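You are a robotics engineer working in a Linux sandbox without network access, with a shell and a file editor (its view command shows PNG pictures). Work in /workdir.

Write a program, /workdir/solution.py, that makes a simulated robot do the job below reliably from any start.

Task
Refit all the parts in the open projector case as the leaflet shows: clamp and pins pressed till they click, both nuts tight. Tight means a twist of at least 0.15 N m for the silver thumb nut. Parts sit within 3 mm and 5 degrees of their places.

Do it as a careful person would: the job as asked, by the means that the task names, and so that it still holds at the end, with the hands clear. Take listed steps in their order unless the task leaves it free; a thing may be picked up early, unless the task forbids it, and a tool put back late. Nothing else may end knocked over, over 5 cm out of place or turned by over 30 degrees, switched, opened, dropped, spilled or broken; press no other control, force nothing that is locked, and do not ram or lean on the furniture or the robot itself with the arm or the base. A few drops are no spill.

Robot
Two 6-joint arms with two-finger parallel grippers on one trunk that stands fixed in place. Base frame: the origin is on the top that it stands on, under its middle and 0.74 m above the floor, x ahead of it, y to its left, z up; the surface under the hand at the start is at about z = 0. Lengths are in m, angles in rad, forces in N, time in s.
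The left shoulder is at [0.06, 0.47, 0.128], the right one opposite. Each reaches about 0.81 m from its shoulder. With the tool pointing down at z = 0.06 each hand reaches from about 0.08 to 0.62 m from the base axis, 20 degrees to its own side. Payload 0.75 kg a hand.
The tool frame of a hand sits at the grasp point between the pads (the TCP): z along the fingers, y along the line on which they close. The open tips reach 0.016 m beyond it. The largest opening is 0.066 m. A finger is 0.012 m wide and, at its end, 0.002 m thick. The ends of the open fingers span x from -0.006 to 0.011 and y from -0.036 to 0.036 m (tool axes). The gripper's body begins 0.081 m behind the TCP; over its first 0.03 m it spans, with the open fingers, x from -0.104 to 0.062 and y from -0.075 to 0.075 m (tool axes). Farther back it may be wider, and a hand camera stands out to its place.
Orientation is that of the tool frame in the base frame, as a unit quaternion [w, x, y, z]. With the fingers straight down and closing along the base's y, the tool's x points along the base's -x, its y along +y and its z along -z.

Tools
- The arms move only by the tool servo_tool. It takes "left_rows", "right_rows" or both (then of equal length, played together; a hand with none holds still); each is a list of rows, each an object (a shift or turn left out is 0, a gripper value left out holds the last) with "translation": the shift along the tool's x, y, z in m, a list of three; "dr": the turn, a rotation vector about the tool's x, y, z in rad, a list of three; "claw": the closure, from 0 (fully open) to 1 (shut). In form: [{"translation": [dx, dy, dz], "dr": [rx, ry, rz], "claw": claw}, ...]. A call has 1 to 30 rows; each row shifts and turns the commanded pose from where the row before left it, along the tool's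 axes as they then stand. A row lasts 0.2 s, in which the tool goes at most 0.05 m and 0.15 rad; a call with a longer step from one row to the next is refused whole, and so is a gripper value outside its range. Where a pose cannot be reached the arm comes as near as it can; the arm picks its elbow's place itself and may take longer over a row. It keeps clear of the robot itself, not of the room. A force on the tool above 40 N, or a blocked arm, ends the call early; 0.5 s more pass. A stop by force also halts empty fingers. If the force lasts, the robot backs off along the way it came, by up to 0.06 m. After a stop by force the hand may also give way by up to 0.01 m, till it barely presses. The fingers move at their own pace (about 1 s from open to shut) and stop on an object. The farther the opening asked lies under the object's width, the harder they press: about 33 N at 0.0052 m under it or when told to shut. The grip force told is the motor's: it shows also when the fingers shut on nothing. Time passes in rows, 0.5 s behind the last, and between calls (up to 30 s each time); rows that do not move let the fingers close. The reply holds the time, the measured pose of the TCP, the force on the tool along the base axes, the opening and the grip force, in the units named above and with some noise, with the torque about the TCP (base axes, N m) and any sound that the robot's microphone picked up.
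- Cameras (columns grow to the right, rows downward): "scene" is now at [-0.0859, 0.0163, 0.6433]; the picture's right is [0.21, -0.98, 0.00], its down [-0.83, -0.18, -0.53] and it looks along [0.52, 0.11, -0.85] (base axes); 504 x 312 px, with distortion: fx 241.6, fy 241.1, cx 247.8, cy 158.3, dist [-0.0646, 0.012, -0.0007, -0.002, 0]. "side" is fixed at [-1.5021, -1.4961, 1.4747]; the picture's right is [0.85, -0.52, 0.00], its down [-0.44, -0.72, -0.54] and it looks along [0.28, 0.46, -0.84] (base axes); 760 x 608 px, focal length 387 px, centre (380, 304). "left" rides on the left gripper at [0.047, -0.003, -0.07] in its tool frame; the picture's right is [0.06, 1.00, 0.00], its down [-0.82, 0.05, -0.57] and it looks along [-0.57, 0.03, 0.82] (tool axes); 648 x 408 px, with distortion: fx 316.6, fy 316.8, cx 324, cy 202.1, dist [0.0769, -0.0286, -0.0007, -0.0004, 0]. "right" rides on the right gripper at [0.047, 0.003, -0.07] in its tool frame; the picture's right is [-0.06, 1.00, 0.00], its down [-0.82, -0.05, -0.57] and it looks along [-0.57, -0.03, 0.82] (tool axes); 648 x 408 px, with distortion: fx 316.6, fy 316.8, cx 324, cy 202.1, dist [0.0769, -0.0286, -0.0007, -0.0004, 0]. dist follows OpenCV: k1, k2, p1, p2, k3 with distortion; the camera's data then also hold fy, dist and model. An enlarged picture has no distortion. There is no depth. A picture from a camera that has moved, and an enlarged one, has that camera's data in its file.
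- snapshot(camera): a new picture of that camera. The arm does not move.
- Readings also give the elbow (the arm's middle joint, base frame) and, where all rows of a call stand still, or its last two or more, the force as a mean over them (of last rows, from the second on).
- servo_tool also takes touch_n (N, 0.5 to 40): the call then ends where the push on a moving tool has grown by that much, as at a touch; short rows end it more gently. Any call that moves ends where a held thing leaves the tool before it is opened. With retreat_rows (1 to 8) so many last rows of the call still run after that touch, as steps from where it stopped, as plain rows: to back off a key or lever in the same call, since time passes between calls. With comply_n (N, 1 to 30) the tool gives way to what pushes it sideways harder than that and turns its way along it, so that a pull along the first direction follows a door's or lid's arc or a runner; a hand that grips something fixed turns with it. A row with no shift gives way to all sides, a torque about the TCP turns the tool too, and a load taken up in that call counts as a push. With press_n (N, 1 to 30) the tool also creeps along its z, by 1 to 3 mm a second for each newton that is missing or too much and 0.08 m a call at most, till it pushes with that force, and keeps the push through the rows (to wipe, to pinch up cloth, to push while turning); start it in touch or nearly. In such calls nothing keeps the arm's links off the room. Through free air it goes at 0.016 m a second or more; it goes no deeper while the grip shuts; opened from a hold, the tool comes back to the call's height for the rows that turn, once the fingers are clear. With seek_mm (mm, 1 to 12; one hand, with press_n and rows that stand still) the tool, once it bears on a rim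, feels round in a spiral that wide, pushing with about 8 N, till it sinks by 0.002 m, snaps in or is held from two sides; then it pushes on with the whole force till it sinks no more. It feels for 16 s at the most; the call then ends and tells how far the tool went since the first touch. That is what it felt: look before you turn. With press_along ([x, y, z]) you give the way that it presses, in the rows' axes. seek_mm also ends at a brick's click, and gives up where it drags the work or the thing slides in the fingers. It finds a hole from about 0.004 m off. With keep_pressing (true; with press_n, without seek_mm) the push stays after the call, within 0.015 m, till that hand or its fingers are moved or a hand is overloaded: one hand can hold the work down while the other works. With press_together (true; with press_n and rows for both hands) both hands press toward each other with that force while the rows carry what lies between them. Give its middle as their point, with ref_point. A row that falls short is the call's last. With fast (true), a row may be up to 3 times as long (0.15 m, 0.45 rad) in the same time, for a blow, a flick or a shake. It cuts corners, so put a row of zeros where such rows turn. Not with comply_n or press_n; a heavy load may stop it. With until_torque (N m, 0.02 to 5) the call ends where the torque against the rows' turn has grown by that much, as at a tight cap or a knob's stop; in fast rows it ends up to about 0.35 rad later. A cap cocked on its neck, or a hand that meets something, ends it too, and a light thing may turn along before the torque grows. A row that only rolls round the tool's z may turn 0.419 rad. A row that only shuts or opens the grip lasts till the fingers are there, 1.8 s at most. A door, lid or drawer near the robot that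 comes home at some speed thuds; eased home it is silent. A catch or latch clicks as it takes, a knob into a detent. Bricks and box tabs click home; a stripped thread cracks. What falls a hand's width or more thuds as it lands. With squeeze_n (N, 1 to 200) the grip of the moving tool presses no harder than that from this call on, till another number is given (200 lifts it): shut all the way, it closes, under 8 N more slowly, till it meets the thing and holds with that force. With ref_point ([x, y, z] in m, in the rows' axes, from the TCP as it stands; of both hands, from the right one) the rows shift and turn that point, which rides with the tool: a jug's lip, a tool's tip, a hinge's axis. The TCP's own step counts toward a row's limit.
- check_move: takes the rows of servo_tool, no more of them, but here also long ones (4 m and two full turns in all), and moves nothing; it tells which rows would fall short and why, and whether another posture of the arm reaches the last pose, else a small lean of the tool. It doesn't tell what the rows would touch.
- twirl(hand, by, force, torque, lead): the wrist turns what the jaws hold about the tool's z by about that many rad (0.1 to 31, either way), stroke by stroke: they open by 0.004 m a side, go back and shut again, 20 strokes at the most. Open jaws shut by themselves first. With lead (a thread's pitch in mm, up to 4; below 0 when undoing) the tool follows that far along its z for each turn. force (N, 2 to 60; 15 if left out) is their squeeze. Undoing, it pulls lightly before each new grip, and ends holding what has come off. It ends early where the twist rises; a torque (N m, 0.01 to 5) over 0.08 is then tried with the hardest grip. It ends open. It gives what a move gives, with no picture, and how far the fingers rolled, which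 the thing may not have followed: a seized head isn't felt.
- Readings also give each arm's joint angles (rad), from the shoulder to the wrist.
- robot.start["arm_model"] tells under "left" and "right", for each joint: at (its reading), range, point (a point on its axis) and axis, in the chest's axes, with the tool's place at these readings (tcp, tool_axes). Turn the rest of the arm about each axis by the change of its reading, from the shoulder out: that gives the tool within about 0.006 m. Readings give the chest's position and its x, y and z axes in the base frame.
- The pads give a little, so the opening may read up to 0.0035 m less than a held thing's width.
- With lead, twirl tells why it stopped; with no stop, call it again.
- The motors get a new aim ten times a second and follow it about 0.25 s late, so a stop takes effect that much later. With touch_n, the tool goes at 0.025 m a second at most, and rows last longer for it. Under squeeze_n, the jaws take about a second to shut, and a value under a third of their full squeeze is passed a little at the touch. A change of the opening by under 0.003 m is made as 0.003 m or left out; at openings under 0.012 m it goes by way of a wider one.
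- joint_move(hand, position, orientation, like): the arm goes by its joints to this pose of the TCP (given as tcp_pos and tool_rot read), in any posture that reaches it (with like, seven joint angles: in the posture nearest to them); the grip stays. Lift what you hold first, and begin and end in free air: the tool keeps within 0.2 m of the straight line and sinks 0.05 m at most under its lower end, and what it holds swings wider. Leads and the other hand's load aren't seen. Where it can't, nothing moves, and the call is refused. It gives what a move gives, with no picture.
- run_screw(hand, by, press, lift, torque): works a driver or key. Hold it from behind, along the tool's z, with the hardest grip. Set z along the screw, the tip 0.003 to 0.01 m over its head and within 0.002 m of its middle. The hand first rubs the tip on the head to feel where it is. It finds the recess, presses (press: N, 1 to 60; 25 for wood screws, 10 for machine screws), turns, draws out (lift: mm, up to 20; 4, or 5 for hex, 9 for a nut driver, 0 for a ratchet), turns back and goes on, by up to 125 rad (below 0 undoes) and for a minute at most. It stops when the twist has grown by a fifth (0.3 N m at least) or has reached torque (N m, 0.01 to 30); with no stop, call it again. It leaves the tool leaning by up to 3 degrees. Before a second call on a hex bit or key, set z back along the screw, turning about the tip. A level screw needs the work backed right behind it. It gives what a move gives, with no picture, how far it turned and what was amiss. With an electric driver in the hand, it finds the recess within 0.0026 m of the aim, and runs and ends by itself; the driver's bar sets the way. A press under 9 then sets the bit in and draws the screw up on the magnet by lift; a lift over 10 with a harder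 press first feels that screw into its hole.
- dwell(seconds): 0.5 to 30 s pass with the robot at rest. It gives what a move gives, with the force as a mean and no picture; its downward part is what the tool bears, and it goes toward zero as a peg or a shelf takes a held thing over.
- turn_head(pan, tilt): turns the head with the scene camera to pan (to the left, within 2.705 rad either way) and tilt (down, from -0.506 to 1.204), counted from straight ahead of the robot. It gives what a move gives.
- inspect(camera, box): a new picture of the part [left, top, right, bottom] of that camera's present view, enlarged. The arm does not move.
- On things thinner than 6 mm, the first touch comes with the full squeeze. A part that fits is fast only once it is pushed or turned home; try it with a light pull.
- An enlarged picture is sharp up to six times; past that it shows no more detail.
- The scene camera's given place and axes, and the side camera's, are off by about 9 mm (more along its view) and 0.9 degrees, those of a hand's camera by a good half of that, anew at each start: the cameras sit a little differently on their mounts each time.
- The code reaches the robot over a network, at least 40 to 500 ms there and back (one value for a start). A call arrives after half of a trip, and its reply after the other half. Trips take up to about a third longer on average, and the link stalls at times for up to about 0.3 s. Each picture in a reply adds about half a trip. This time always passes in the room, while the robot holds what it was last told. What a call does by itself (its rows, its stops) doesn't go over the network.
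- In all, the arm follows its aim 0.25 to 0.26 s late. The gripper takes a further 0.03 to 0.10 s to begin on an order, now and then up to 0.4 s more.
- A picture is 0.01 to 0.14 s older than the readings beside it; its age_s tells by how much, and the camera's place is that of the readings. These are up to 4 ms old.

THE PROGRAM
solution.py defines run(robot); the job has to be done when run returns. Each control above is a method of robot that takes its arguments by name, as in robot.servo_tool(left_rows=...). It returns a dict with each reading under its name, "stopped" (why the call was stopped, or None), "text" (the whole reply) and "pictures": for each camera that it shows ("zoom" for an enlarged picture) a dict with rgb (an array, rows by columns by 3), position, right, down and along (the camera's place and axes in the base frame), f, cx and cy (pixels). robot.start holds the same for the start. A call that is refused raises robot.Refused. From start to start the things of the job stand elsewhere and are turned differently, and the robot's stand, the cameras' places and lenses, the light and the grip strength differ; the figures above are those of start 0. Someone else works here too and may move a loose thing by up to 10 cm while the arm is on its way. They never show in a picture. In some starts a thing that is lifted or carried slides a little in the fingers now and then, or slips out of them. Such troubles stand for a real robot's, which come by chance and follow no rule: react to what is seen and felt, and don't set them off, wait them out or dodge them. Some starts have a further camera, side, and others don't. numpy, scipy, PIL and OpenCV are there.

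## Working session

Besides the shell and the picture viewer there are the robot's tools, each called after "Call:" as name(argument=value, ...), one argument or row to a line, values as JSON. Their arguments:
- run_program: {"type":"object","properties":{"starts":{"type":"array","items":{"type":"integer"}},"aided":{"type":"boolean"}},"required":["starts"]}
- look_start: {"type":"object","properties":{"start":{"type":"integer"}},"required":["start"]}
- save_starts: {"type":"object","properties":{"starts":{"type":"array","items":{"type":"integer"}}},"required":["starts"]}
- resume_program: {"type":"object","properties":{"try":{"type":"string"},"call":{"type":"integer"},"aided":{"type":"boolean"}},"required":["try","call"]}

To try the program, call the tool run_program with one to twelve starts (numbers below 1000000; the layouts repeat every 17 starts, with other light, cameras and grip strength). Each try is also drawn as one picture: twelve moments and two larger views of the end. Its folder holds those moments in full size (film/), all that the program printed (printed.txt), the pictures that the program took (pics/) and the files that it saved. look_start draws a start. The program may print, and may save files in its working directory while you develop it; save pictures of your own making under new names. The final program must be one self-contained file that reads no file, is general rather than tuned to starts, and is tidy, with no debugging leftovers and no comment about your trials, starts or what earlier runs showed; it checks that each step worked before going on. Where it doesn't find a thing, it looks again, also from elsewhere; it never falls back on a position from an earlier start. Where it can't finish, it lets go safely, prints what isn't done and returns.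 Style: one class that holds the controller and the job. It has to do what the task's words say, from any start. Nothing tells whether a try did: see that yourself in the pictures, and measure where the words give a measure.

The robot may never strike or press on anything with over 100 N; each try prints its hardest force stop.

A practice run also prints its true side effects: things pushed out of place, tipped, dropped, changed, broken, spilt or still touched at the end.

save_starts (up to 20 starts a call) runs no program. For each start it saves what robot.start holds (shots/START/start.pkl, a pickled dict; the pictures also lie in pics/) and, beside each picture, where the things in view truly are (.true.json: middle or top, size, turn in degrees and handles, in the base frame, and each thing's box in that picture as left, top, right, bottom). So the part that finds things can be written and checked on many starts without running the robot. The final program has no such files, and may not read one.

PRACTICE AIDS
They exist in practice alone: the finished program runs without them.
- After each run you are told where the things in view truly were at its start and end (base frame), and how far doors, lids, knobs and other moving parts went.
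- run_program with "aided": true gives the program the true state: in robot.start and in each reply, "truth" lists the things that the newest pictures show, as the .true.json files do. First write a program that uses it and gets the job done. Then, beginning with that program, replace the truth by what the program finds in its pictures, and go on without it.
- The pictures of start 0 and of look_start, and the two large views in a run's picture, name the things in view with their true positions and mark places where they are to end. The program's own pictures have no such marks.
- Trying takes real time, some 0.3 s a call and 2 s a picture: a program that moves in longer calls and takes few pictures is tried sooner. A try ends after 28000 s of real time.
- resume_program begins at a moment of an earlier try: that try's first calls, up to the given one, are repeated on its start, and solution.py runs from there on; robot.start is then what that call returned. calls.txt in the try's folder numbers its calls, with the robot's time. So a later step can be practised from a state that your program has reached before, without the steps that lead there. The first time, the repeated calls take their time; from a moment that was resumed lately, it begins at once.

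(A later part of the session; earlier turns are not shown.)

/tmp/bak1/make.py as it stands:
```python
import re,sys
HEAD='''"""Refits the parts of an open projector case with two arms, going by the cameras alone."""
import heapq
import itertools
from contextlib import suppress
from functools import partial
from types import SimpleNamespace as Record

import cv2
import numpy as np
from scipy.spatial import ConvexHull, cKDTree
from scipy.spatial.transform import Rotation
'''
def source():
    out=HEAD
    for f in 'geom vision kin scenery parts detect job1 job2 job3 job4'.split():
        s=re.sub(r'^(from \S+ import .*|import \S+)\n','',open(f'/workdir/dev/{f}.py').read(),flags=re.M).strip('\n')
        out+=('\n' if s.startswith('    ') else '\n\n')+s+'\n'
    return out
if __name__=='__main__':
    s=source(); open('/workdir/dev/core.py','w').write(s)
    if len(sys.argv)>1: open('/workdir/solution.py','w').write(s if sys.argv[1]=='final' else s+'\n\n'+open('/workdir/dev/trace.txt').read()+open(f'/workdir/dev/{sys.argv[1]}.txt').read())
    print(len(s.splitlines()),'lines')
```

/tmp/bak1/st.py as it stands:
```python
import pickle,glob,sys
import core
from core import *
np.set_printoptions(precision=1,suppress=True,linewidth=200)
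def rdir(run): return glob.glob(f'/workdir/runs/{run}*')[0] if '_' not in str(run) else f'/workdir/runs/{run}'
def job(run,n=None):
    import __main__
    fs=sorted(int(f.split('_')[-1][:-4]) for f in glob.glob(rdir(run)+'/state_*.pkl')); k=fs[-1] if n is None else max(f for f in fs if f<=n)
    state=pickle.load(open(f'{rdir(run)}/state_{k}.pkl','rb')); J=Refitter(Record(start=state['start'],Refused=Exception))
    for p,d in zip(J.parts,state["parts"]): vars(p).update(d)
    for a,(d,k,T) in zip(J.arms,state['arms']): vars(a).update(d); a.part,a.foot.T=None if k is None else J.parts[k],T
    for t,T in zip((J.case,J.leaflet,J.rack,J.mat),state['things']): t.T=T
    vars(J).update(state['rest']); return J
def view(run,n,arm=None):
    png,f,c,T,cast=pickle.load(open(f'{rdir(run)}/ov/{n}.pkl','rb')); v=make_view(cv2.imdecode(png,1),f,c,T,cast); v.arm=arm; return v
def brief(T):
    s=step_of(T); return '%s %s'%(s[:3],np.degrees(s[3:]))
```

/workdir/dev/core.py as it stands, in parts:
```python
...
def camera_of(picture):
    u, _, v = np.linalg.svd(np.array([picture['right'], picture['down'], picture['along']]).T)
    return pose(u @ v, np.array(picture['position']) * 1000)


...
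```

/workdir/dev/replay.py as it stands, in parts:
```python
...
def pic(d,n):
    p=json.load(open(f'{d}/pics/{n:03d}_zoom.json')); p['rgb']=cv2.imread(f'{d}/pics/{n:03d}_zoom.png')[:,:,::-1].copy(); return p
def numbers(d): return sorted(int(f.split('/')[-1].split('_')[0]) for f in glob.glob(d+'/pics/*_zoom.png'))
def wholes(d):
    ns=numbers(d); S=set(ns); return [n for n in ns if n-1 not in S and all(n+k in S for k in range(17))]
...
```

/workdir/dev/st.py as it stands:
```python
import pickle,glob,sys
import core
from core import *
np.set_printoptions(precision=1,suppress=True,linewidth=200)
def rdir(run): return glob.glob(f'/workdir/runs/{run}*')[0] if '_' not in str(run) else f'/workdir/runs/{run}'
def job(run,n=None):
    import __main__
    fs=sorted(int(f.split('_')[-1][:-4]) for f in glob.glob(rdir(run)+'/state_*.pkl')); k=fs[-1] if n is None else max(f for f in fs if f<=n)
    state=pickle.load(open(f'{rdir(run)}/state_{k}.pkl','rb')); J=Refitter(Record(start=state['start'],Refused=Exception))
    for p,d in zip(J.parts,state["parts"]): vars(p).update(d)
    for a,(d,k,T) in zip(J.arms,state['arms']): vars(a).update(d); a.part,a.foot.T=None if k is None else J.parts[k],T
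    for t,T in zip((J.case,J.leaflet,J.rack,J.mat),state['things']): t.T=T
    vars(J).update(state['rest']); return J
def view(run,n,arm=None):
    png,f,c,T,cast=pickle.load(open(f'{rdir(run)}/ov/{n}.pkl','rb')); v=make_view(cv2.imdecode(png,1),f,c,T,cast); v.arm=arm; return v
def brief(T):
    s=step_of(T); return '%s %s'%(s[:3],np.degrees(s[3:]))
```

View /workdir/v/a.png

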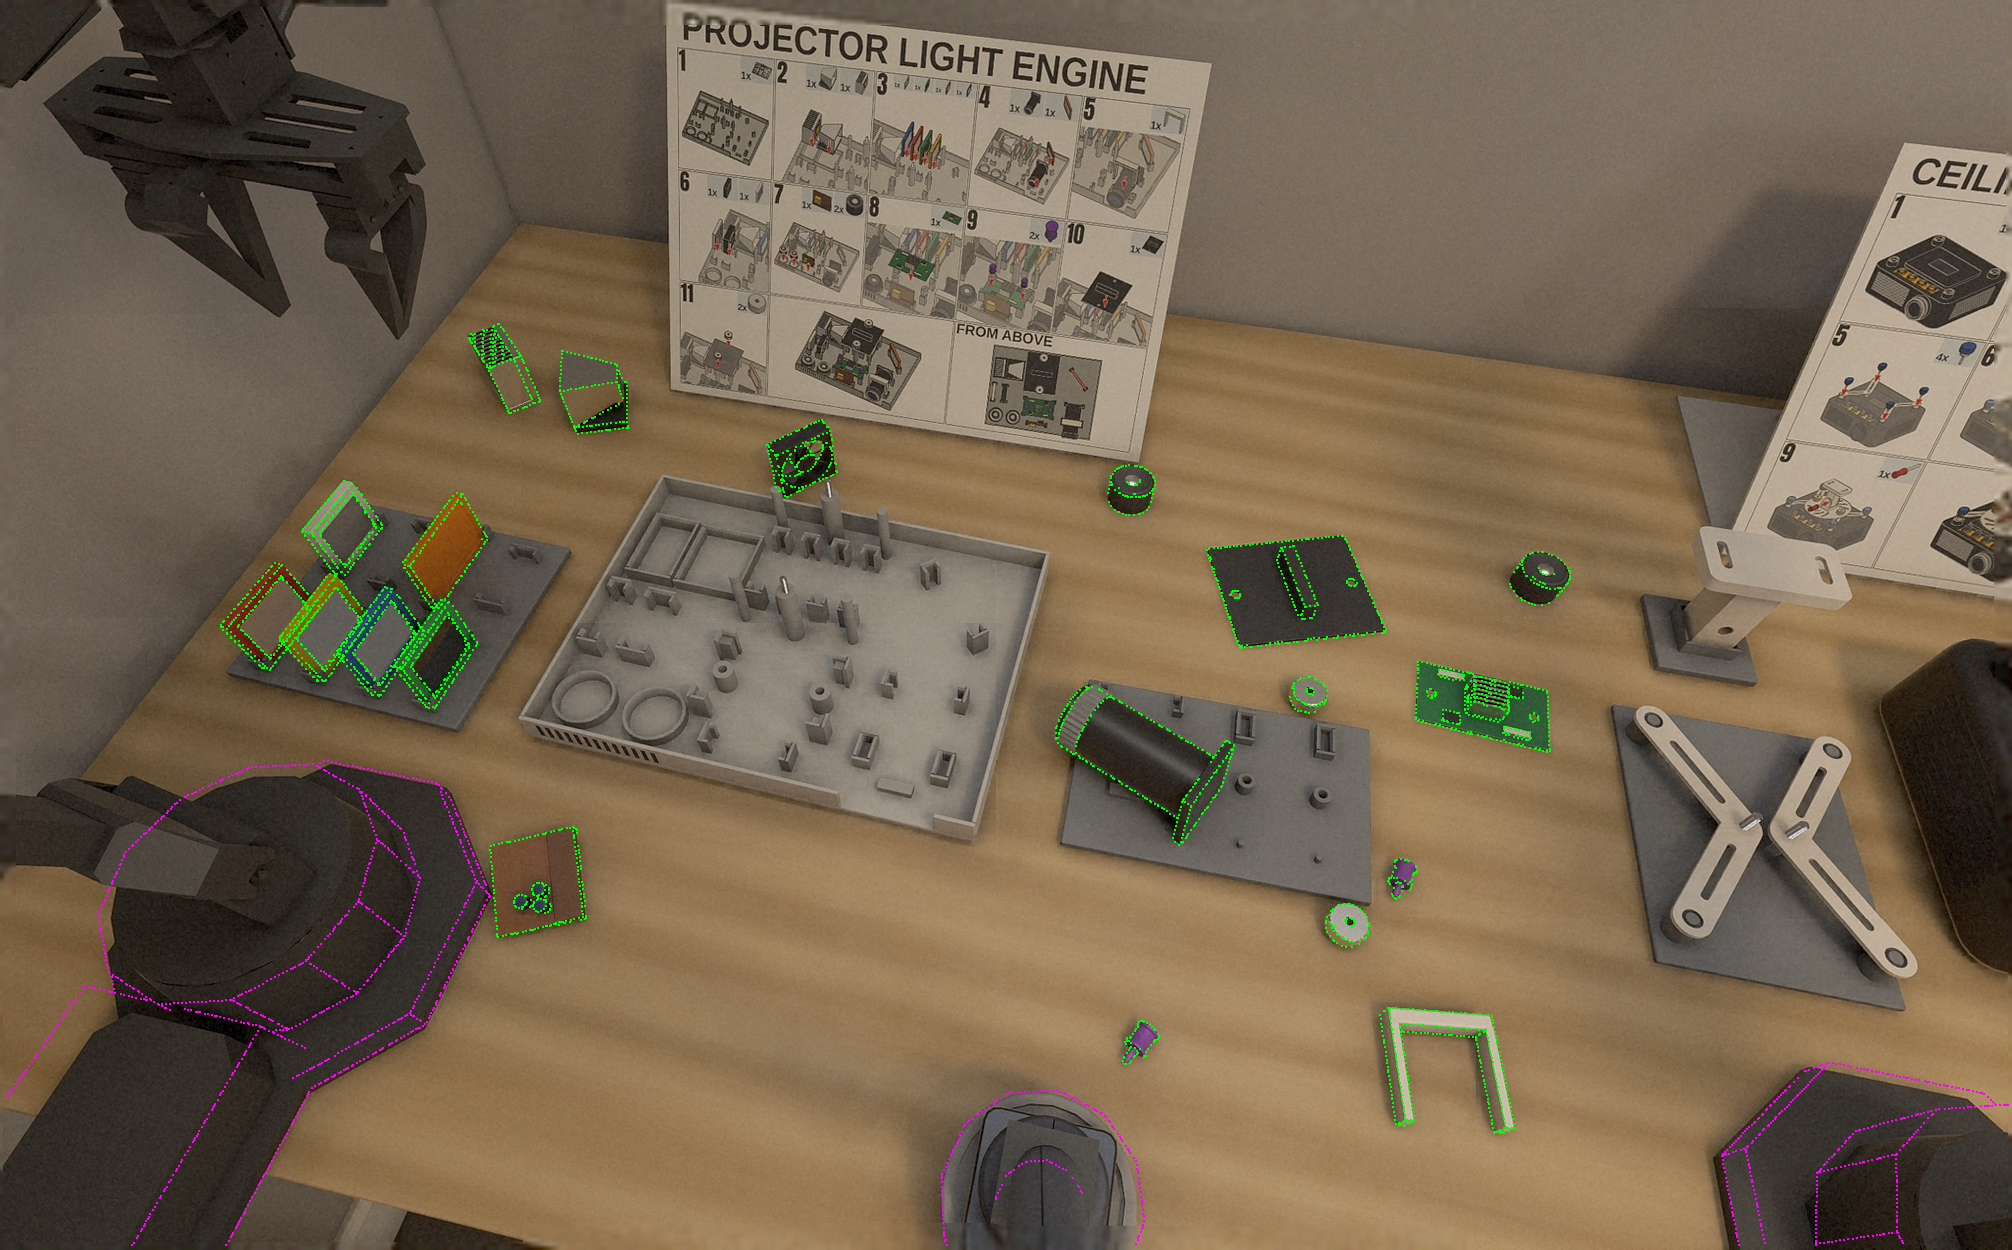

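```bash
cd /workdir/dev; export OMP_NUM_THREADS=1 OPENBLAS_NUM_THREADS=1; cat > pm2.py <<'E'
from replay import *
d=rdir(sys.argv[1]); a,b=int(sys.argv[2]),int(sys.argv[3]); W=set(n+k for n in wholes(d) for k in range(17))
ns=[n for n in numbers(d) if a<=n<=b and n not in W]; ts=[]
for n in ns:
    p=pic(d,n); im=(255*(p['rgb'][:,:,::-1]/255.)**.65).astype(np.uint8); im=cv2.resize(im,(480,302),interpolation=cv2.INTER_AREA)
    cv2.putText(im,'%d %s'%(n,np.round(np.array(p['position'])*1000)),(4,18),0,.55,(0,255,255),2); ts.append(im)
ts+=[ts[0]*0]*(-len(ts)%4)
cv2.imwrite('/workdir/v/a.png',np.vstack([np.hstack(ts[i:i+4]) for i in range(0,len(ts),4)]))
E
python pm2.py 036_start2016 696 800; sed -n 1727,1971p core.py
```

```text
    # ------------------------------------------------------------ planning

    def grasps(self, kind, steps):
        """The ways to hold a kind of part, each with the tool's pose in the part's frame. The hand comes from so many
        directions around each grip's line."""
        if steps not in kind.grasps:
            grasps, turns = kind.grasps.setdefault(steps, []), np.array(kind.symmetries)
            for (middle, axis, width, past, cost), k, side in itertools.product(kind.grips, range(steps), (1, -1)):
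                along = rotation_of(axis * k * 2 * np.pi / steps) @ (Y if axis is Z else -Z)
                R = np.c_[np.cross(side * axis, along), side * axis, along]
                T = pose(R, middle + past * along - R @ (TIP * (0, 1, 1) if kind.fixing == 'thread' else TIP))
                if any(np.abs(turns @ T - other.T).max((1, 2)).min() < 0.1 for other in grasps):
                    continue
                if all(self.hand_room(T @ shift(0, 0, -back), width + 2.5, kind.cloud, 1) > 0.3 for back in (0, 9, 20)):
                    grasps.append(Thing(T=T, middle=np.array(middle, float), axis=axis, width=width, cost=cost))
        return kind.grasps[steps]

    def stance(self, arm, grasp, poses, points, taking, lift=HOVER):
        """The best way for an arm to take a part from, or leave it in, one of several poses; None if there is none."""
        options = []
        for P in poses:
            T = P @ grasp.T
            q = self.reach(arm, T) if T[2, 2] < -0.52 and abs(T[2, 1]) < 0.5 else None
            if q is not None:
                cost = 7 * (1 + T[2, 2]) + 5 * T[2, 1] ** 2 + 4 * max(0, 0.9 - q[2]) + 0.04 * q[5] ** 2
                options.append((cost, P, T, q))
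        best = None
        for cost, P, T, q in sorted(options, key=lambda option: option[0]):
            if best and cost + 1 > best.cost:
                break
            backs = [T @ shift(0, 0, -back) for back in (14, 32, HOVER)] if taking else []
            ups = [shift(0, 0, up) @ T for up in (10, 24, 42, lift)]
            joints = [self.reach(arm, each, q, 0.06) for each in backs + ups]
            if any(each is None for each in joints):
                continue
            for slack in (15, 8) if taking else (7,):
                gap, room = float(np.clip(grasp.width + slack, 13, OPEN)), 12
                for each in [q] + joints:
                    room = self.room(arm, each, gap, points, room) if room > 1.5 else room
                total = cost + grasp.cost + 12 / max(room, 0.1) + 1.5 * (taking and slack < 15)
                if not taking:
                    total += 2 * (1 - min(1, 3 * self.case_in_sight(arm, joints[1])))
                if room > 1.5 and (best is None or total < best.cost):
                    best = Record(cost=total, arm=arm, grasp=grasp, P=P, T=T, gap=gap, lift=lift)
        return best

    def seat(self, arm, grasp, part, points):
        """The best stance for putting a part in its place."""
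        if part.kind.fixing == 'thread' and abs(grasp.T[2, 2]) < 0.985:
            return None
        place = self.case.T @ part.place
        cloud = apply(place, part.kind.cloud)
        lift = max(within(points, np.r_[cloud, cloud + 70 * Z], 12)[:, 2].max() + 12 - cloud[:, 2].min(), 42)
        step = self.stance(arm, grasp, [place @ S for S in part.kind.symmetries], points, False, lift)
        if step and part.kind.fixing:
            step.cost += 40 * (1 + step.T[2, 2])
        return step

    def free_spots(self, part, points):
        """A few places to put a part down: where both arms get at it, and near to where it is."""
        grid = np.array(list(itertools.product(range(100, 600, 15), range(-330, 560, 15), [0])), float)
        room = cKDTree(thinned(points[points[:, 2] < 90], 4)[:, :2]).query(grid[:, :2])[0]
        room -= np.linalg.norm(np.ptp(apply(part.kind.rests[0], part.kind.model.corners), axis=0)[:2]) / 2
        cramp = 250 / np.clip(room, 0.1, 45) + 1e4 * ((room < 3) | ~self.on_table(grid, 90))
        far = np.max([np.linalg.norm(grid[:, :2] - arm.shoulder[:2], axis=1) for arm in self.arms], axis=0)
        spots = []
        for cost in [np.maximum(far, 520) / 3] * 4 + [np.linalg.norm(grid - part.T[:3, 3], axis=1) / 6]:
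            taken = sum(1e4 * (np.linalg.norm(grid - spot, axis=1) < 45) for spot in spots)
            if (cramp + taken).min() < 1e4:
                spots.append(grid[(cost + cramp + taken).argmin()])
        return spots

    def laying(self, arm, grasp, kind, spot, points):
        """The best stance for putting a part down at a spot."""
        rest = shift(*-apply(kind.rests[0], kind.model.middle) * (1, 1, 0)) @ kind.rests[0]
        S = min(kind.symmetries, key=lambda S: (rest @ S @ grasp.T)[2, 2])
        poses = [shift(*spot) @ turn('z', a) @ rest @ S for a in range(0, 360, 30)]
        return self.stance(arm, grasp, poses, points, False)

    def shedding(self, arm, points):
        """A stance for putting the held part down just as it hangs; None if there is none."""
        lowest = apply(DOWN, np.r_[apply(arm.hold, arm.part.kind.model.corners), [TIP]])[:, 2].min()
        poses = [shift(*spot - lowest * Z) @ turn('z', a) @ DOWN @ arm.hold
                 for spot in self.free_spots(arm.part, points) for a in range(0, 360, 45)]
        step = self.stance(arm, self.held(arm), poses, points, False)
        if step:
            step.action = self.put_down
        return step

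    def meeting(self, giver, grasp, other, kind, points):
        """The best way for the other arm to take a part over, with the grasp `other`; None if there is none."""
        taker, gaps = self.other(giver), [float(np.clip(g.width + 11, 13, OPEN)) for g in (grasp, other)]
        options = sorted(kind.symmetries, key=lambda S: abs(grasp.T[:3, 2] @ S[:3, :3] @ other.T[:3, 2] + 0.2))
        for S in options[:12]:
            tools, room = (grasp.T, S @ other.T), 7
            if tools[0][:3, 2] @ tools[1][:3, 2] > 0.1:
                continue
            for k, back in itertools.product((1, 0), (0, 12, 30)):
                still = apply(tools[1 - k], self.hand_cloud((other, grasp)[k].width))
                room = self.hand_room(tools[k] @ shift(0, 0, -back), gaps[k], still, room) if room > 2 else room
            if room <= 2:
                continue
            left, right = (T[:3, 2] for T in tools[::1 if giver is self.arms[0] else -1])
            across = unit(right - left)
            up = -unit(left + right) if left @ right > -0.99 else tools[0][:3, 0]
            facing = pose(np.array([np.cross(across, up), across, up])) @ shift(*-(tools[0] + tools[1])[:3, 3] / 2)
            for cost, place in self.meeting_places():
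                P = place @ facing
                joints = [self.reach(arm, P @ T @ shift(0, 0, -back), margin=0.13)
                          for arm, T in zip((giver, taker), tools) for back in (0, HOVER)]
                if all(q is not None for q in joints) and all(self.room(arm, q, OPEN, points, 22) >= 22 for arm, q in
                                                              zip((giver, giver, taker, taker), joints)):
                    return Record(cost=cost + other.cost + 14 / room, arm=taker, grasp=other, P=P @ S, gap=gaps[1],
                                  T=P @ tools[1], giving=P @ tools[0], release=gaps[0])
        return None

    def meeting_places(self):
        """Where two hands may meet, the best first: low, and not over the case."""
        places = []
        for x, y, z, pitch in itertools.product((200, 280, 360), (0, -70, 70), (95, 150), (0, 30, -30, 60, -60)):
            outside = (np.abs(apply(inverse(self.case.T), (x, y, 0)))[:2] - (160, 118)).max()
            cost = z / 80 + abs(y) / 150 + abs(pitch) / 40 + max(0, 45 - outside) / 25
            places.append((cost, shift(x, y, z) @ turn('y', pitch)))
        return sorted(places, key=lambda place: place[0])

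    def shifts(self, part, points):
        """The moves over the table that take a part to more open or nearer ground, the best first."""
        cloud, middle, tree = apply(part.T, part.kind.cloud), apply(part.T, part.kind.model.middle), cKDTree(points)

        def room(move):
            return tree.query(cloud + move, distance_upper_bound=30)[0].min()

        def drawback(move):
            far = min(np.linalg.norm((middle + move - arm.shoulder)[:2]) for arm in self.arms)
            return max(far - 560, 0) / 8 + 150 / np.clip(room(move), 1, 30)

        def graspable(move, yaw):
            T = shift(*middle + move) @ turn('z', yaw) @ shift(*-middle) @ part.T
            return any(self.stance(arm, grasp, [T @ S for S in part.kind.symmetries], points, True)
                       for arm in self.arms for grasp in self.grasps(part.kind, 16))

        moves = [length * turn('z', a)[:3, 0] for a in range(0, 360, 20) for length in (40, 70, 100)]
        moves = [move for move in moves if self.on_table(middle + move, 60) and drawback(move) < drawback(0) - 2
                 and all(room(move * share / 12) >= min(4, 0.8 * room(0)) for share in range(1, 12))]
        return sorted(moves, key=lambda move: (-sum(graspable(move, yaw) for yaw in (-25, 0, 25)), drawback(move)))

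    def pinches(self, T, cloud):
        """Poses near T in which the open hand comes down around some of the points and gets them when it shuts."""
        poses = [shift(*short * unit(T[:3, 2] * (-1, -1, 0)) + up * Z) @ T @ shift(0, side, 0)
                 for side in (0, -15, 15, -30, 30) for short in (-6, 2, 12, 24) for up in (0, 3, 6)]
        return [each for each in poses if self.hand_room(each @ shift(0, 0, -7), 2, cloud, 1) < 0
                and all(self.hand_room(shift(0, 0, up) @ each, OPEN, cloud, 3) >= 3 for up in (0, 10, 25))]

    def shifting(self, part, points):
        """A way to move a part that cannot be grasped where it lies: pinched anyhow, or else pushed by the shut
        fingers. None if there is none."""
        cloud, middle, stances = apply(part.T, part.kind.cloud), apply(part.T, part.kind.model.middle), []
        over = shift(0, 0, cloud[:, 2].max() + 30)

        def clear(arm, gap, *poses):
            joints = (self.reach(arm, T, margin=0.06) for T in poses)
            return all(q is not None and self.room(arm, q, gap, points, 3) >= 3 for q in joints)

        for tilt, arm in itertools.product((1, 25, 40, 45, 48, 51, 54), self.arms):
            heading = np.degrees(np.arctan2(*(middle - arm.shoulder)[1::-1]))
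            T = turn('z', heading) @ turn('y', -tilt) @ DOWN @ shift(*-TIP)
            T = shift(*middle[:2], self.support(middle) + 4 - apply(T, self.finger.model.corners)[:, 2].min()) @ T
            if clear(arm, 40, over @ T):
                stances.append((arm, T, [P for P in self.pinches(T, cloud) if clear(arm, OPEN, P, over @ P)][:1]))
        for move in self.shifts(part, points) if stances else ():
            ways = [(arm, T, OPEN, start, start) for arm, T, starts in stances for start in starts]
            for arm, T, _ in stances:
                behind = [shift(*-back * unit(move)) @ T for back in range(0, 90, 3)]
                rooms = np.array([self.hand_room(each, 0, cloud, 8) for each in behind[:-1]])
                start, touch = (behind[np.flatnonzero(rooms < least).max(initial=0) + 1] for least in (8, 0))
                ways.append((arm, T, 0, start, touch))
            for arm, T, gap, start, touch in ways:
                end = shift(*move) @ touch
                if clear(arm, gap, start, over @ start, shift(*move / 2) @ touch, end, over @ end):
                    return Record(action=self.shift_aside, arm=arm, T=T, gap=gap, start=start, end=end, over=over)
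        return None

    def plan(self, part):
        """The next step with a part; None if there is none."""
        points = self.obstacles([part])
        holder = next((arm for arm in self.arms if arm.part is part), None)
        if holder:
            step = self.shedding(holder, points) if holder.mishaps > 1 else None
            if step:
                return step
            step = self.seat(holder, self.held(holder), part, points)
            if step:
                step.action = self.fit_in
                return step
        for steps in (32,) if part.kind.fixing == 'click' else (16, 32):
            step = self.route(part, holder, self.grasps(part.kind, steps), points)
            if step:
                return step
        return self.shedding(holder, points) if holder else self.shifting(part, points)

    def held(self, arm):
        """The grasp with which an arm holds its part."""
        return Thing(T=inverse(arm.hold), width=arm.width, cost=0)

    def route(self, part, holder, grasps, points):
        """The first of the cheapest steps that bring a part into a grasp in which it can be fitted, or None."""
        kind, states = part.kind, list(itertools.product(self.arms, grasps))
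        seats = {state: self.seat(*state, part, points) for state in states}
        if not any(seats.values()):
            return None
        least = min(seat.cost for seat in seats.values() if seat)
        spots, queue, order, closed = self.free_spots(part, points), [], itertools.count(), set()

        def offer(cost, state, first, action=None, check=None):
            rest = seats[state].cost if seats.get(state) else least + 3 + 9 * (len(state) == 2)
            heapq.heappush(queue, (cost + rest + 2 * bool(check), next(order), cost, state, first, action, check))

        lying_at = {('start',): part.T}
        offer(0, (holder, self.held(holder)) if holder else ('start',), None)
        while queue:
            _, _, cost, state, first, action, check = heapq.heappop(queue)
            if state in closed:
                continue
            if check:
                step = check()
                if step:
                    step.action = action
                    lying_at.setdefault(state, step.P)
                    offer(cost + step.cost, state, first or step)
                continue
            closed.add(state)
            if seats.get(state):
                return first
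            if len(state) == 1:
                poses = [lying_at[state] @ S for S in kind.symmetries]
                for each in states:
                    offer(cost, each, first, self.pick_up, partial(self.stance, *each, poses, points, True))
                continue
            for k, spot in enumerate(spots):
                offer(cost + 5 + k, (k,), first, self.put_down, partial(self.laying, *state, kind, spot, points))
            for grasp in grasps:
                offer(cost + 12, (self.other(state[0]), grasp), first, self.hand_over,
                      partial(self.meeting, *state, grasp, kind, points))
        return None
```

View /workdir/v/a.png

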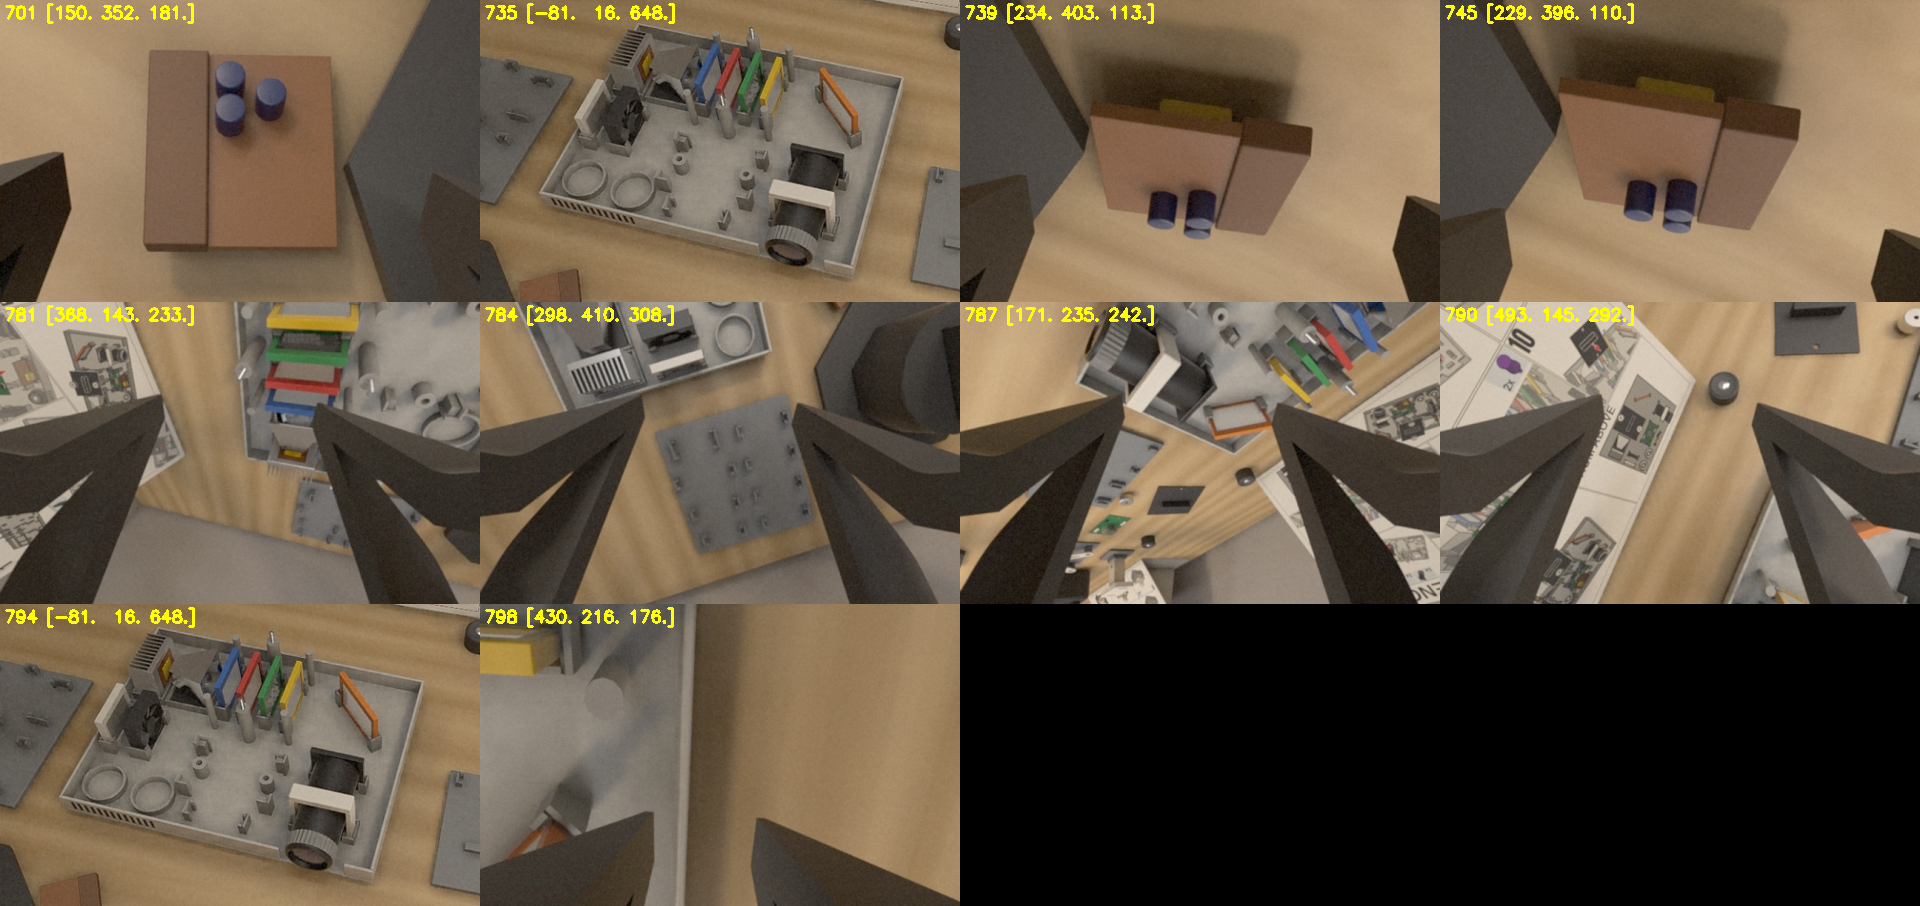

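```bash
cd /workdir/dev; grep -n "def foot_shape" -A10 core.py; sed -n 1398,1636p core.py; cat e1.txt; python make.py e1
```

```text
835:def foot_shape():
836-    """An arm's foot, about its first axis."""
837-    shape = moved(rod(106, 0, 22, DARK, sides=8), turn('z', 22.5)) + rod(72, 22, 80, DARK, sides=12)
838-    return shape + box(-190, -70, -52, 52, 0, 70, DARK)
839-
840-
841-def pole_shape():
842-    leaning = np.eye(4)
843-    leaning[0, 2] = -0.24
844-    return rod(54, 0, 24, DARK, sides=12) + moved(rod(24, 24, 540, DARK, sides=12), leaning)
845-
    # ------------------------------------------------------------ keeping clear

    def obstacles(self, without=(), arm=None):
        """Points on all things that lie or stand about, and on an arm if one is given. They are set a little
        low, so that the fingertips may come close to what a part lies on."""
        things = [self.case, self.leaflet, self.rack, self.mat, *self.fixtures]
        clouds = [apply(thing.T, thing.cloud) for thing in things if thing.T is not None] + [self.strange, self.trunk]
        held = [each.part for each in self.arms]
        clouds += [apply(part.T, part.kind.cloud) for part in self.parts
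                   if part.T is not None and part not in without and (part not in held or arm and part is arm.part)]
        if arm:
            clouds += [apply(T, limb.cloud) for limb, T in self.limbs(arm, arm.q)[:3]]
            clouds.append(apply(tool_at(arm, arm.q), self.hand_cloud(arm.gap)))
        points = np.concatenate(clouds) - (0, 0, 2)
        return points[points[:, 2] > 0].astype(np.float32)

    def hand_cloud(self, gap):
        finger = self.finger.cloud + (0, gap / 2, 0)
        return np.r_[finger, finger * (1, -1, 1), self.palm.cloud]

    def hand_room(self, T, gap, points, most):
        """How far a hand at T stays from points; its body is given more room than its fingers."""
        local = apply(inverse(T), within(points, apply(T, self.palm.box), most + 6))
        most = distance(self.palm.solid, local, most + 6) - 6
        local[:, 1] = np.abs(local[:, 1]) - gap / 2
        return distance(self.finger.solid, local, most) if most > 0 else most

    def open_room(self, corners):
        """How far points stay from the table and the walls."""
        return min([corners[:, 2].min() + 2] + [offset - 5 - (corners @ normal).max() for normal, offset in self.walls])

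    def room(self, arm, q, gap, points, most, load=False):
        """How far an arm with these joint readings, and its load if asked for, stays from everything."""
        limbs = self.limbs(arm, q)
        T, finger = limbs[3][1], self.finger.model.corners + (0, gap / 2, 0)
        most = min(most, self.open_room(apply(T, np.r_[finger, finger * (1, -1, 1), self.palm.model.corners])))
        if most > 0:
            most = self.hand_room(T, gap, points, most)
        if most > 0:
            most = self.hand_room(T, gap, np.concatenate([apply(F, limb.cloud) for limb, F in limbs[:2]]), most)
        bodies = [(limb.model, limb.solid, F) for limb, F in limbs[1:3]]
        if load and arm.part:
            bodies.append((arm.part.kind.model, arm.part.kind.solid, T @ arm.hold))
        for model, solid, F in bodies:
            if most > 0:
                corners = apply(F, model.corners)
                near = within(points, corners, most)
                if model is arm.limbs[1].model:
                    near = near[near[:, 2] > 85]
                most = distance(solid, apply(inverse(F), near), min(most, self.open_room(corners)))
        return most

    def reach(self, arm, T, near=None, margin=0.1):
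        """Joint readings for a tool pose that the arm can take with ease, or None."""
        q = readings_for(arm, T, near)
        if q is None or (q < arm.limits[:, 0] + margin).any() or (q > arm.limits[:, 1] - margin).any():
            return None
        return q if q[2] > 0.3 + 2 * margin and q[4] > 0.15 + 2 * margin else None

    def way(self, arm, goal):
        """Joint readings along a free way to the goal."""
        points = self.obstacles(arm=self.other(arm))

        def room(q):
            return self.room(arm, q, arm.gap, points, 18, load=True)

        def span(a, b):
            return np.linalg.norm((b - a) * (480, 480, 380, 200, 240, 130))

        def free(a, b):
            length = span(a, b)
            ends, count = (0.7 * room(a) - 1, 0.7 * room(b) - 1), int(length / 22) + 2
            shares = sorted(np.arange(1, count) / count, key=lambda s: abs(s - 0.5))
            return all(room(a + (b - a) * s) >= min(16, ends[0] + 0.08 * s * length, ends[1] + 0.08 * (1 - s) * length)
                       for s in shares)

        def higher(q, lift):
            T = tool_at(arm, q)
            inward = unit((arm.shoulder - T[:3, 3]) * (1, 1, 0))
            options = [self.reach(arm, shift(*(Z + pull * inward) * lift) @ T, q, 0.03) for pull in (0, 0.5, 1.2)]
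            return max([option for option in options if option is not None] + [q], key=room)

        def grown(tree, q):
            """Joins joint readings to one of the chains in a tree, and gives the longer chain or None."""
            chains = sorted(tree, key=lambda chain: span(chain[-1], q) + 0.5 * sum(map(span, chain, chain[1:])))
            chain = next((chain + [q] for chain in chains[:3] if free(chain[-1], q)), None)
            tree += [chain] * bool(chain)
            return chain

        def shortened(stops):
            if len(stops) < 3:
                return stops[1:]
            k = next((k for k in range(len(stops) - 1, 1, -1) if free(stops[0], stops[k])), 1)
            return [stops[k]] + shortened(stops[k:])

        if free(arm.q, goal):
            return [goal]
        trees = [[arm.q]], [[goal]]
        for lift in (30, 60, 100, 160):
            out, home = grown(trees[0], higher(arm.q, lift)), grown(trees[1], higher(goal, lift))
            if out and home and free(out[-1], home[-1]):
                return out[1:] + home[::-1]
        for attempt in range(900):
            near = trees[attempt % 2][self.random.integers(len(trees[attempt % 2]))][-1]
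            q = near + (goal - arm.q) * self.random.uniform(0, 0.6) * (-1) ** attempt
            q = q + self.random.normal(0, (0.3, 0.3, 0.3, 0.2, 0.3, 0.8)) * self.random.uniform(0.2, 1.3)
            q = self.reach(arm, tool_at(arm, q), q)
            if q is not None and room(q) >= 16:
                out, home = (grown(tree, q) for tree in trees)
                if out and home:
                    return shortened(out + home[-2::-1])
        raise Trouble(f'the {arm.hand} arm finds no free way')

    # ------------------------------------------------------------ moving

    def run_through(self, arm, path, free=True, **options):
        """Plays one row for each of the joint readings in a path. The command leads each joint by its friction
        and its sag; both are learnt from the moves that end in free air."""
        commands, start, turning, before = [arm.command], arm.q, arm.q, arm.sense
        for q in path:
            moving = np.abs(q - turning) > np.where((q - turning) * arm.sense > 0, 0, 0.0014)
            arm.sense, turning = np.where(moving, np.sign(q - turning), arm.sense), np.where(moving, q, turning)
            aim = np.clip(turning - arm.sag + arm.friction * arm.sense, *arm.limits.T)
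            commands.append(links(arm, aim)[5])
        rows = []
        for a, b in zip(commands, commands[1:]):
            step = step_of(inverse(a) @ b)
            count = int(max(np.linalg.norm(step[:3]) / 49, np.linalg.norm(step[3:]) / 0.147)) + 1
            part_turn = rotation_of(step[3:] / count)
            rows += [{'translation': (np.linalg.matrix_power(part_turn.T, k) @ step[:3] / count / 1000).tolist(),
                      'dr': (step[3:] / count).tolist()} for k in range(count)]
        arm.command = commands[-1]
        for first in range(0, len(rows), 30):
            reply = self.servo(arm, rows[first:first + 30], **options)
        if free:
            small, reversed_ = np.abs(turning - start).max() < 0.15, before * arm.sense < 0
            if small:
                arm.reversals = np.minimum(arm.reversals + reversed_, 12)
                overshoot = (arm.q - turning) * arm.sense * reversed_
                arm.friction = np.clip(arm.friction - overshoot / (arm.reversals + 4), 0.3 * FRICTION, 2.2 * FRICTION)
            arm.sag = arm.sag + (arm.q - aim + arm.friction * arm.sense - arm.sag) * (0.7 if small else 1)
            arm.sag = np.clip(arm.sag, SAG - 0.07, SAG + 0.07)
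        return reply

    def relax(self, arm):
        """Takes the lead off an arm's command, so that the joints do not creep on while it stands."""
        arm.sense = np.zeros(6)
        self.run_through(arm, [arm.q], free=False)

    def servo(self, arm, rows, **options):
        reply = self.call('servo_tool', **{f'{arm.hand}_rows': rows}, **options)
        if reply['stopped']:
            self.lose_track(arm)
            if not ('until_torque' in options and ('torque' in reply['stopped'] or 'twist' in reply['stopped'])):
                trouble = Overload if 'passed its limit' in reply['stopped'] else Trouble
                raise trouble(f'the {arm.hand} arm was stopped: {reply["stopped"]}')
        return reply

    def roll(self, arm, by, pace, **options):
        """Turns the last joint alone, to the right as seen along the fingers."""
        count = int(abs(by) / pace) + 1
        for first in range(0, count, 30):
            rows = [{'dr': [0.0, 0.0, float(by / count)]}] * min(30, count - first)
            arm.command = arm.command @ turn('z', np.degrees(by / count * len(rows)))
            reply = self.servo(arm, rows, **options)
            if reply['stopped']:
                break
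        return reply

    def bear_down(self, arm, T, force, point):
        """Presses straight down with a point of the tool, which stays over its place at T. Each joint's command
        leads by what its share of the load needs, so that no force goes sideways."""
        q = self.reach(arm, shift(0, 0, -self.miss(arm, T, point)[2]) @ T, arm.q, 0)
        if q is None:
            raise Trouble(f'the {arm.hand} arm cannot press here')
        push = -force * T[2, :3]
        torques = jacobian(arm, q).T @ np.r_[push, np.cross(point, push)] / 1000
        return self.run_through(arm, [q + torques / STIFFNESS], free=False)

    def lose_track(self, arm):
        """After a call that has set the arm's command by itself."""
        arm.command, arm.sag, arm.sense = links(arm, arm.q)[5], np.zeros(6), np.zeros(6)

    def regain_track(self, arm):
        """Sets the arm's command outright, for rows only add to it, and one that falls short leaves it unknown."""
        T = links(arm, arm.q - SAG)[5]
        try:
            self.call('joint_move', hand=arm.hand, position=(T[:3, 3] / 1000).tolist(), like=arm.angles,
                      orientation=np.roll(Rotation.from_matrix(T[:3, :3]).as_quat(), 1).tolist())
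            arm.command, arm.sag, arm.sense = T, SAG.copy(), np.zeros(6)
        except self.robot.Refused:
            pass

    def travel(self, arm, goal):
        """Takes an arm through free air to joint readings."""
        if goal is None:
            raise Trouble(f'the {arm.hand} arm cannot reach there')
        self.regain_track(arm)
        stops = [arm.q] + self.way(arm, goal)
        dense = np.concatenate([np.linspace(a, b, 24, endpoint=False) for a, b in zip(stops, stops[1:])] + [[goal]])
        poses = [links(arm, q)[5] for q in dense]
        lengths = [max(np.linalg.norm(a[:3, 3] - b[:3, 3]), 5.4 * angle(a, b)) + 1e-6 for a, b in zip(poses, poses[1:])]
        along = np.r_[0, np.cumsum(lengths)]
        self.run_through(arm, np.array([np.interp(paced(along[-1], 42), along, joint) for joint in dense.T]).T)
        if np.abs(arm.q - goal).max() > 0.14:
            raise Trouble(f'the {arm.hand} arm has fallen short')

    def slide(self, arm, T, pace=7.0, free=True, early=0.6, **options):
        """Takes the tool to T in a straight line; what it has to do sideways is done in the early share of it."""
        start = tool_at(arm, arm.q)
        way, twist = T[:3, 3] - start[:3, 3], vector_of(start[:3, :3].T @ T[:3, :3])
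        length, q, path = max(np.linalg.norm(way), 200 * np.linalg.norm(twist), 0.1), arm.q, []
        main = max((Z, T[:3, 2]), key=lambda axis: abs(way @ axis))
        for share in paced(length, pace) / length:
            soon = min(1.0, share / early)
            place = start[:3, 3] + way * soon + main * (way @ main) * (share - soon)
            q = self.reach(arm, pose(start[:3, :3] @ rotation_of(twist * soon), place), q, 0.0)
            if q is None:
                raise Trouble(f'the {arm.hand} arm cannot go on in a line')
            path.append(q)
        return self.run_through(arm, path, free, **options)

    def miss(self, arm, T, point=TIP):
        """How far a point of the tool is from where it would be with the tool at T."""
        return apply(T, point) - apply(tool_at(arm, arm.q), point)

    def settle(self, arm, T, tolerance, point=TIP, pace=7.0):
        """Takes the tool to T through free air, till a point of it is that near sideways."""
        self.slide(arm, T, pace)
        for _ in range(4):
            miss = self.miss(arm, T, point)
            if np.hypot(*miss[:2]) < tolerance and abs(miss[2]) < 4:
                return
            self.slide(arm, shift(0, 0, -miss[2] if abs(miss[2]) < 4 else 0) @ T, pace)

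    def open_to(self, arm, gap):
        if abs(gap - arm.gap) > 1.5:
            self.servo(arm, [{'claw': float(np.clip(1 - gap / OPEN, 0, 1))}])



RESUME = None


def main(job):
    if P.n:
        job.get_ready = lambda: True
    job.work()
    for arm in job.arms:
        say('ARM', arm.hand, np.degrees(arm.errors[:6]), arm.errors[6:9], np.degrees(arm.errors[9:12]), arm.errors[12:15], np.degrees(arm.errors[15:]))
2513 lines
```

Call:
run_program(
  starts=[2016],
  aided=true,
)

```text
start 2016: the program ran to its end; ended at 2367 s after 1689 calls; force stops 0; side effects: none; picture: runs/038_start2016/film.png
truly, at the start (base frame, m): open projector case middle [0.324, 0.23, 0.038], turned -92.0 degrees; blue fresnel lens middle [0.249, 0.514, 0.034], turned -93.0 degrees; red heat glass middle [0.253, 0.601, 0.034], turned -93.0 degrees; green picture panel middle [0.247, 0.47, 0.034], turned -93.0 degrees; yellow fresnel lens middle [0.251, 0.557, 0.034], turned -93.0 degrees; orange folding mirror middle [0.334, 0.51, 0.034], turned -93.0 degrees; white air filter middle [0.339, 0.597, 0.033], turned -93.0 degrees; cooling fan middle [0.492, 0.281, 0.025], turned 48.0 degrees; brown power board middle [0.113, 0.339, 0.01], turned 27.0 degrees; finned lamp block middle [0.542, 0.569, 0.025], turned -43.0 degrees; light funnel middle [0.534, 0.482, 0.024], turned 112.0 degrees; lens barrel middle [0.273, -0.02, 0.032], turned 154.0 degrees; optics cover middle [0.461, -0.125, 0.01], turned 19.0 degrees; green main board middle [0.382, -0.262, 0.009], turned 86.0 degrees; round speaker middle [0.529, 0.013, 0.012], turned 177.0 degrees; round speaker middle [0.505, -0.31, 0.012], turned -38.0 degrees
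truly, at the end (base frame, m): open projector case middle [0.323, 0.232, 0.038], turned -92.0 degrees; blue fresnel lens middle [0.379, 0.275, 0.034], turned -92.0 degrees; green picture panel middle [0.377, 0.227, 0.034], turned -92.0 degrees; yellow fresnel lens middle [0.377, 0.203, 0.034], turned -92.0 degrees; orange folding mirror middle [0.374, 0.13, 0.034], turned -47.0 degrees; white air filter middle [0.31, 0.378, 0.034], turned -91.0 degrees; cooling fan middle [0.308, 0.344, 0.033], turned 88.0 degrees; brown power board middle [0.229, 0.24, 0.034], turned 178.0 degrees; finned lamp block middle [0.382, 0.363, 0.033], turned -92.0 degrees; light funnel middle [0.381, 0.317, 0.032], turned -92.0 degrees; lens barrel middle [0.248, 0.135, 0.035], turned -92.0 degrees; optics cover middle [0.378, 0.239, 0.07], turned 88.0 degrees; green main board middle [0.277, 0.238, 0.037], turned -92.0 degrees; round speaker middle [0.242, 0.365, 0.02], turned -162.0 degrees; round speaker middle [0.24, 0.313, 0.02], turned 77.0 degrees; white lens clamp middle [0.245, 0.134, 0.039], turned 88.0 degrees
All parts are fitted. The clamp and the pins have clicked; the nuts bore 0.25 and 0.27 N m.
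```

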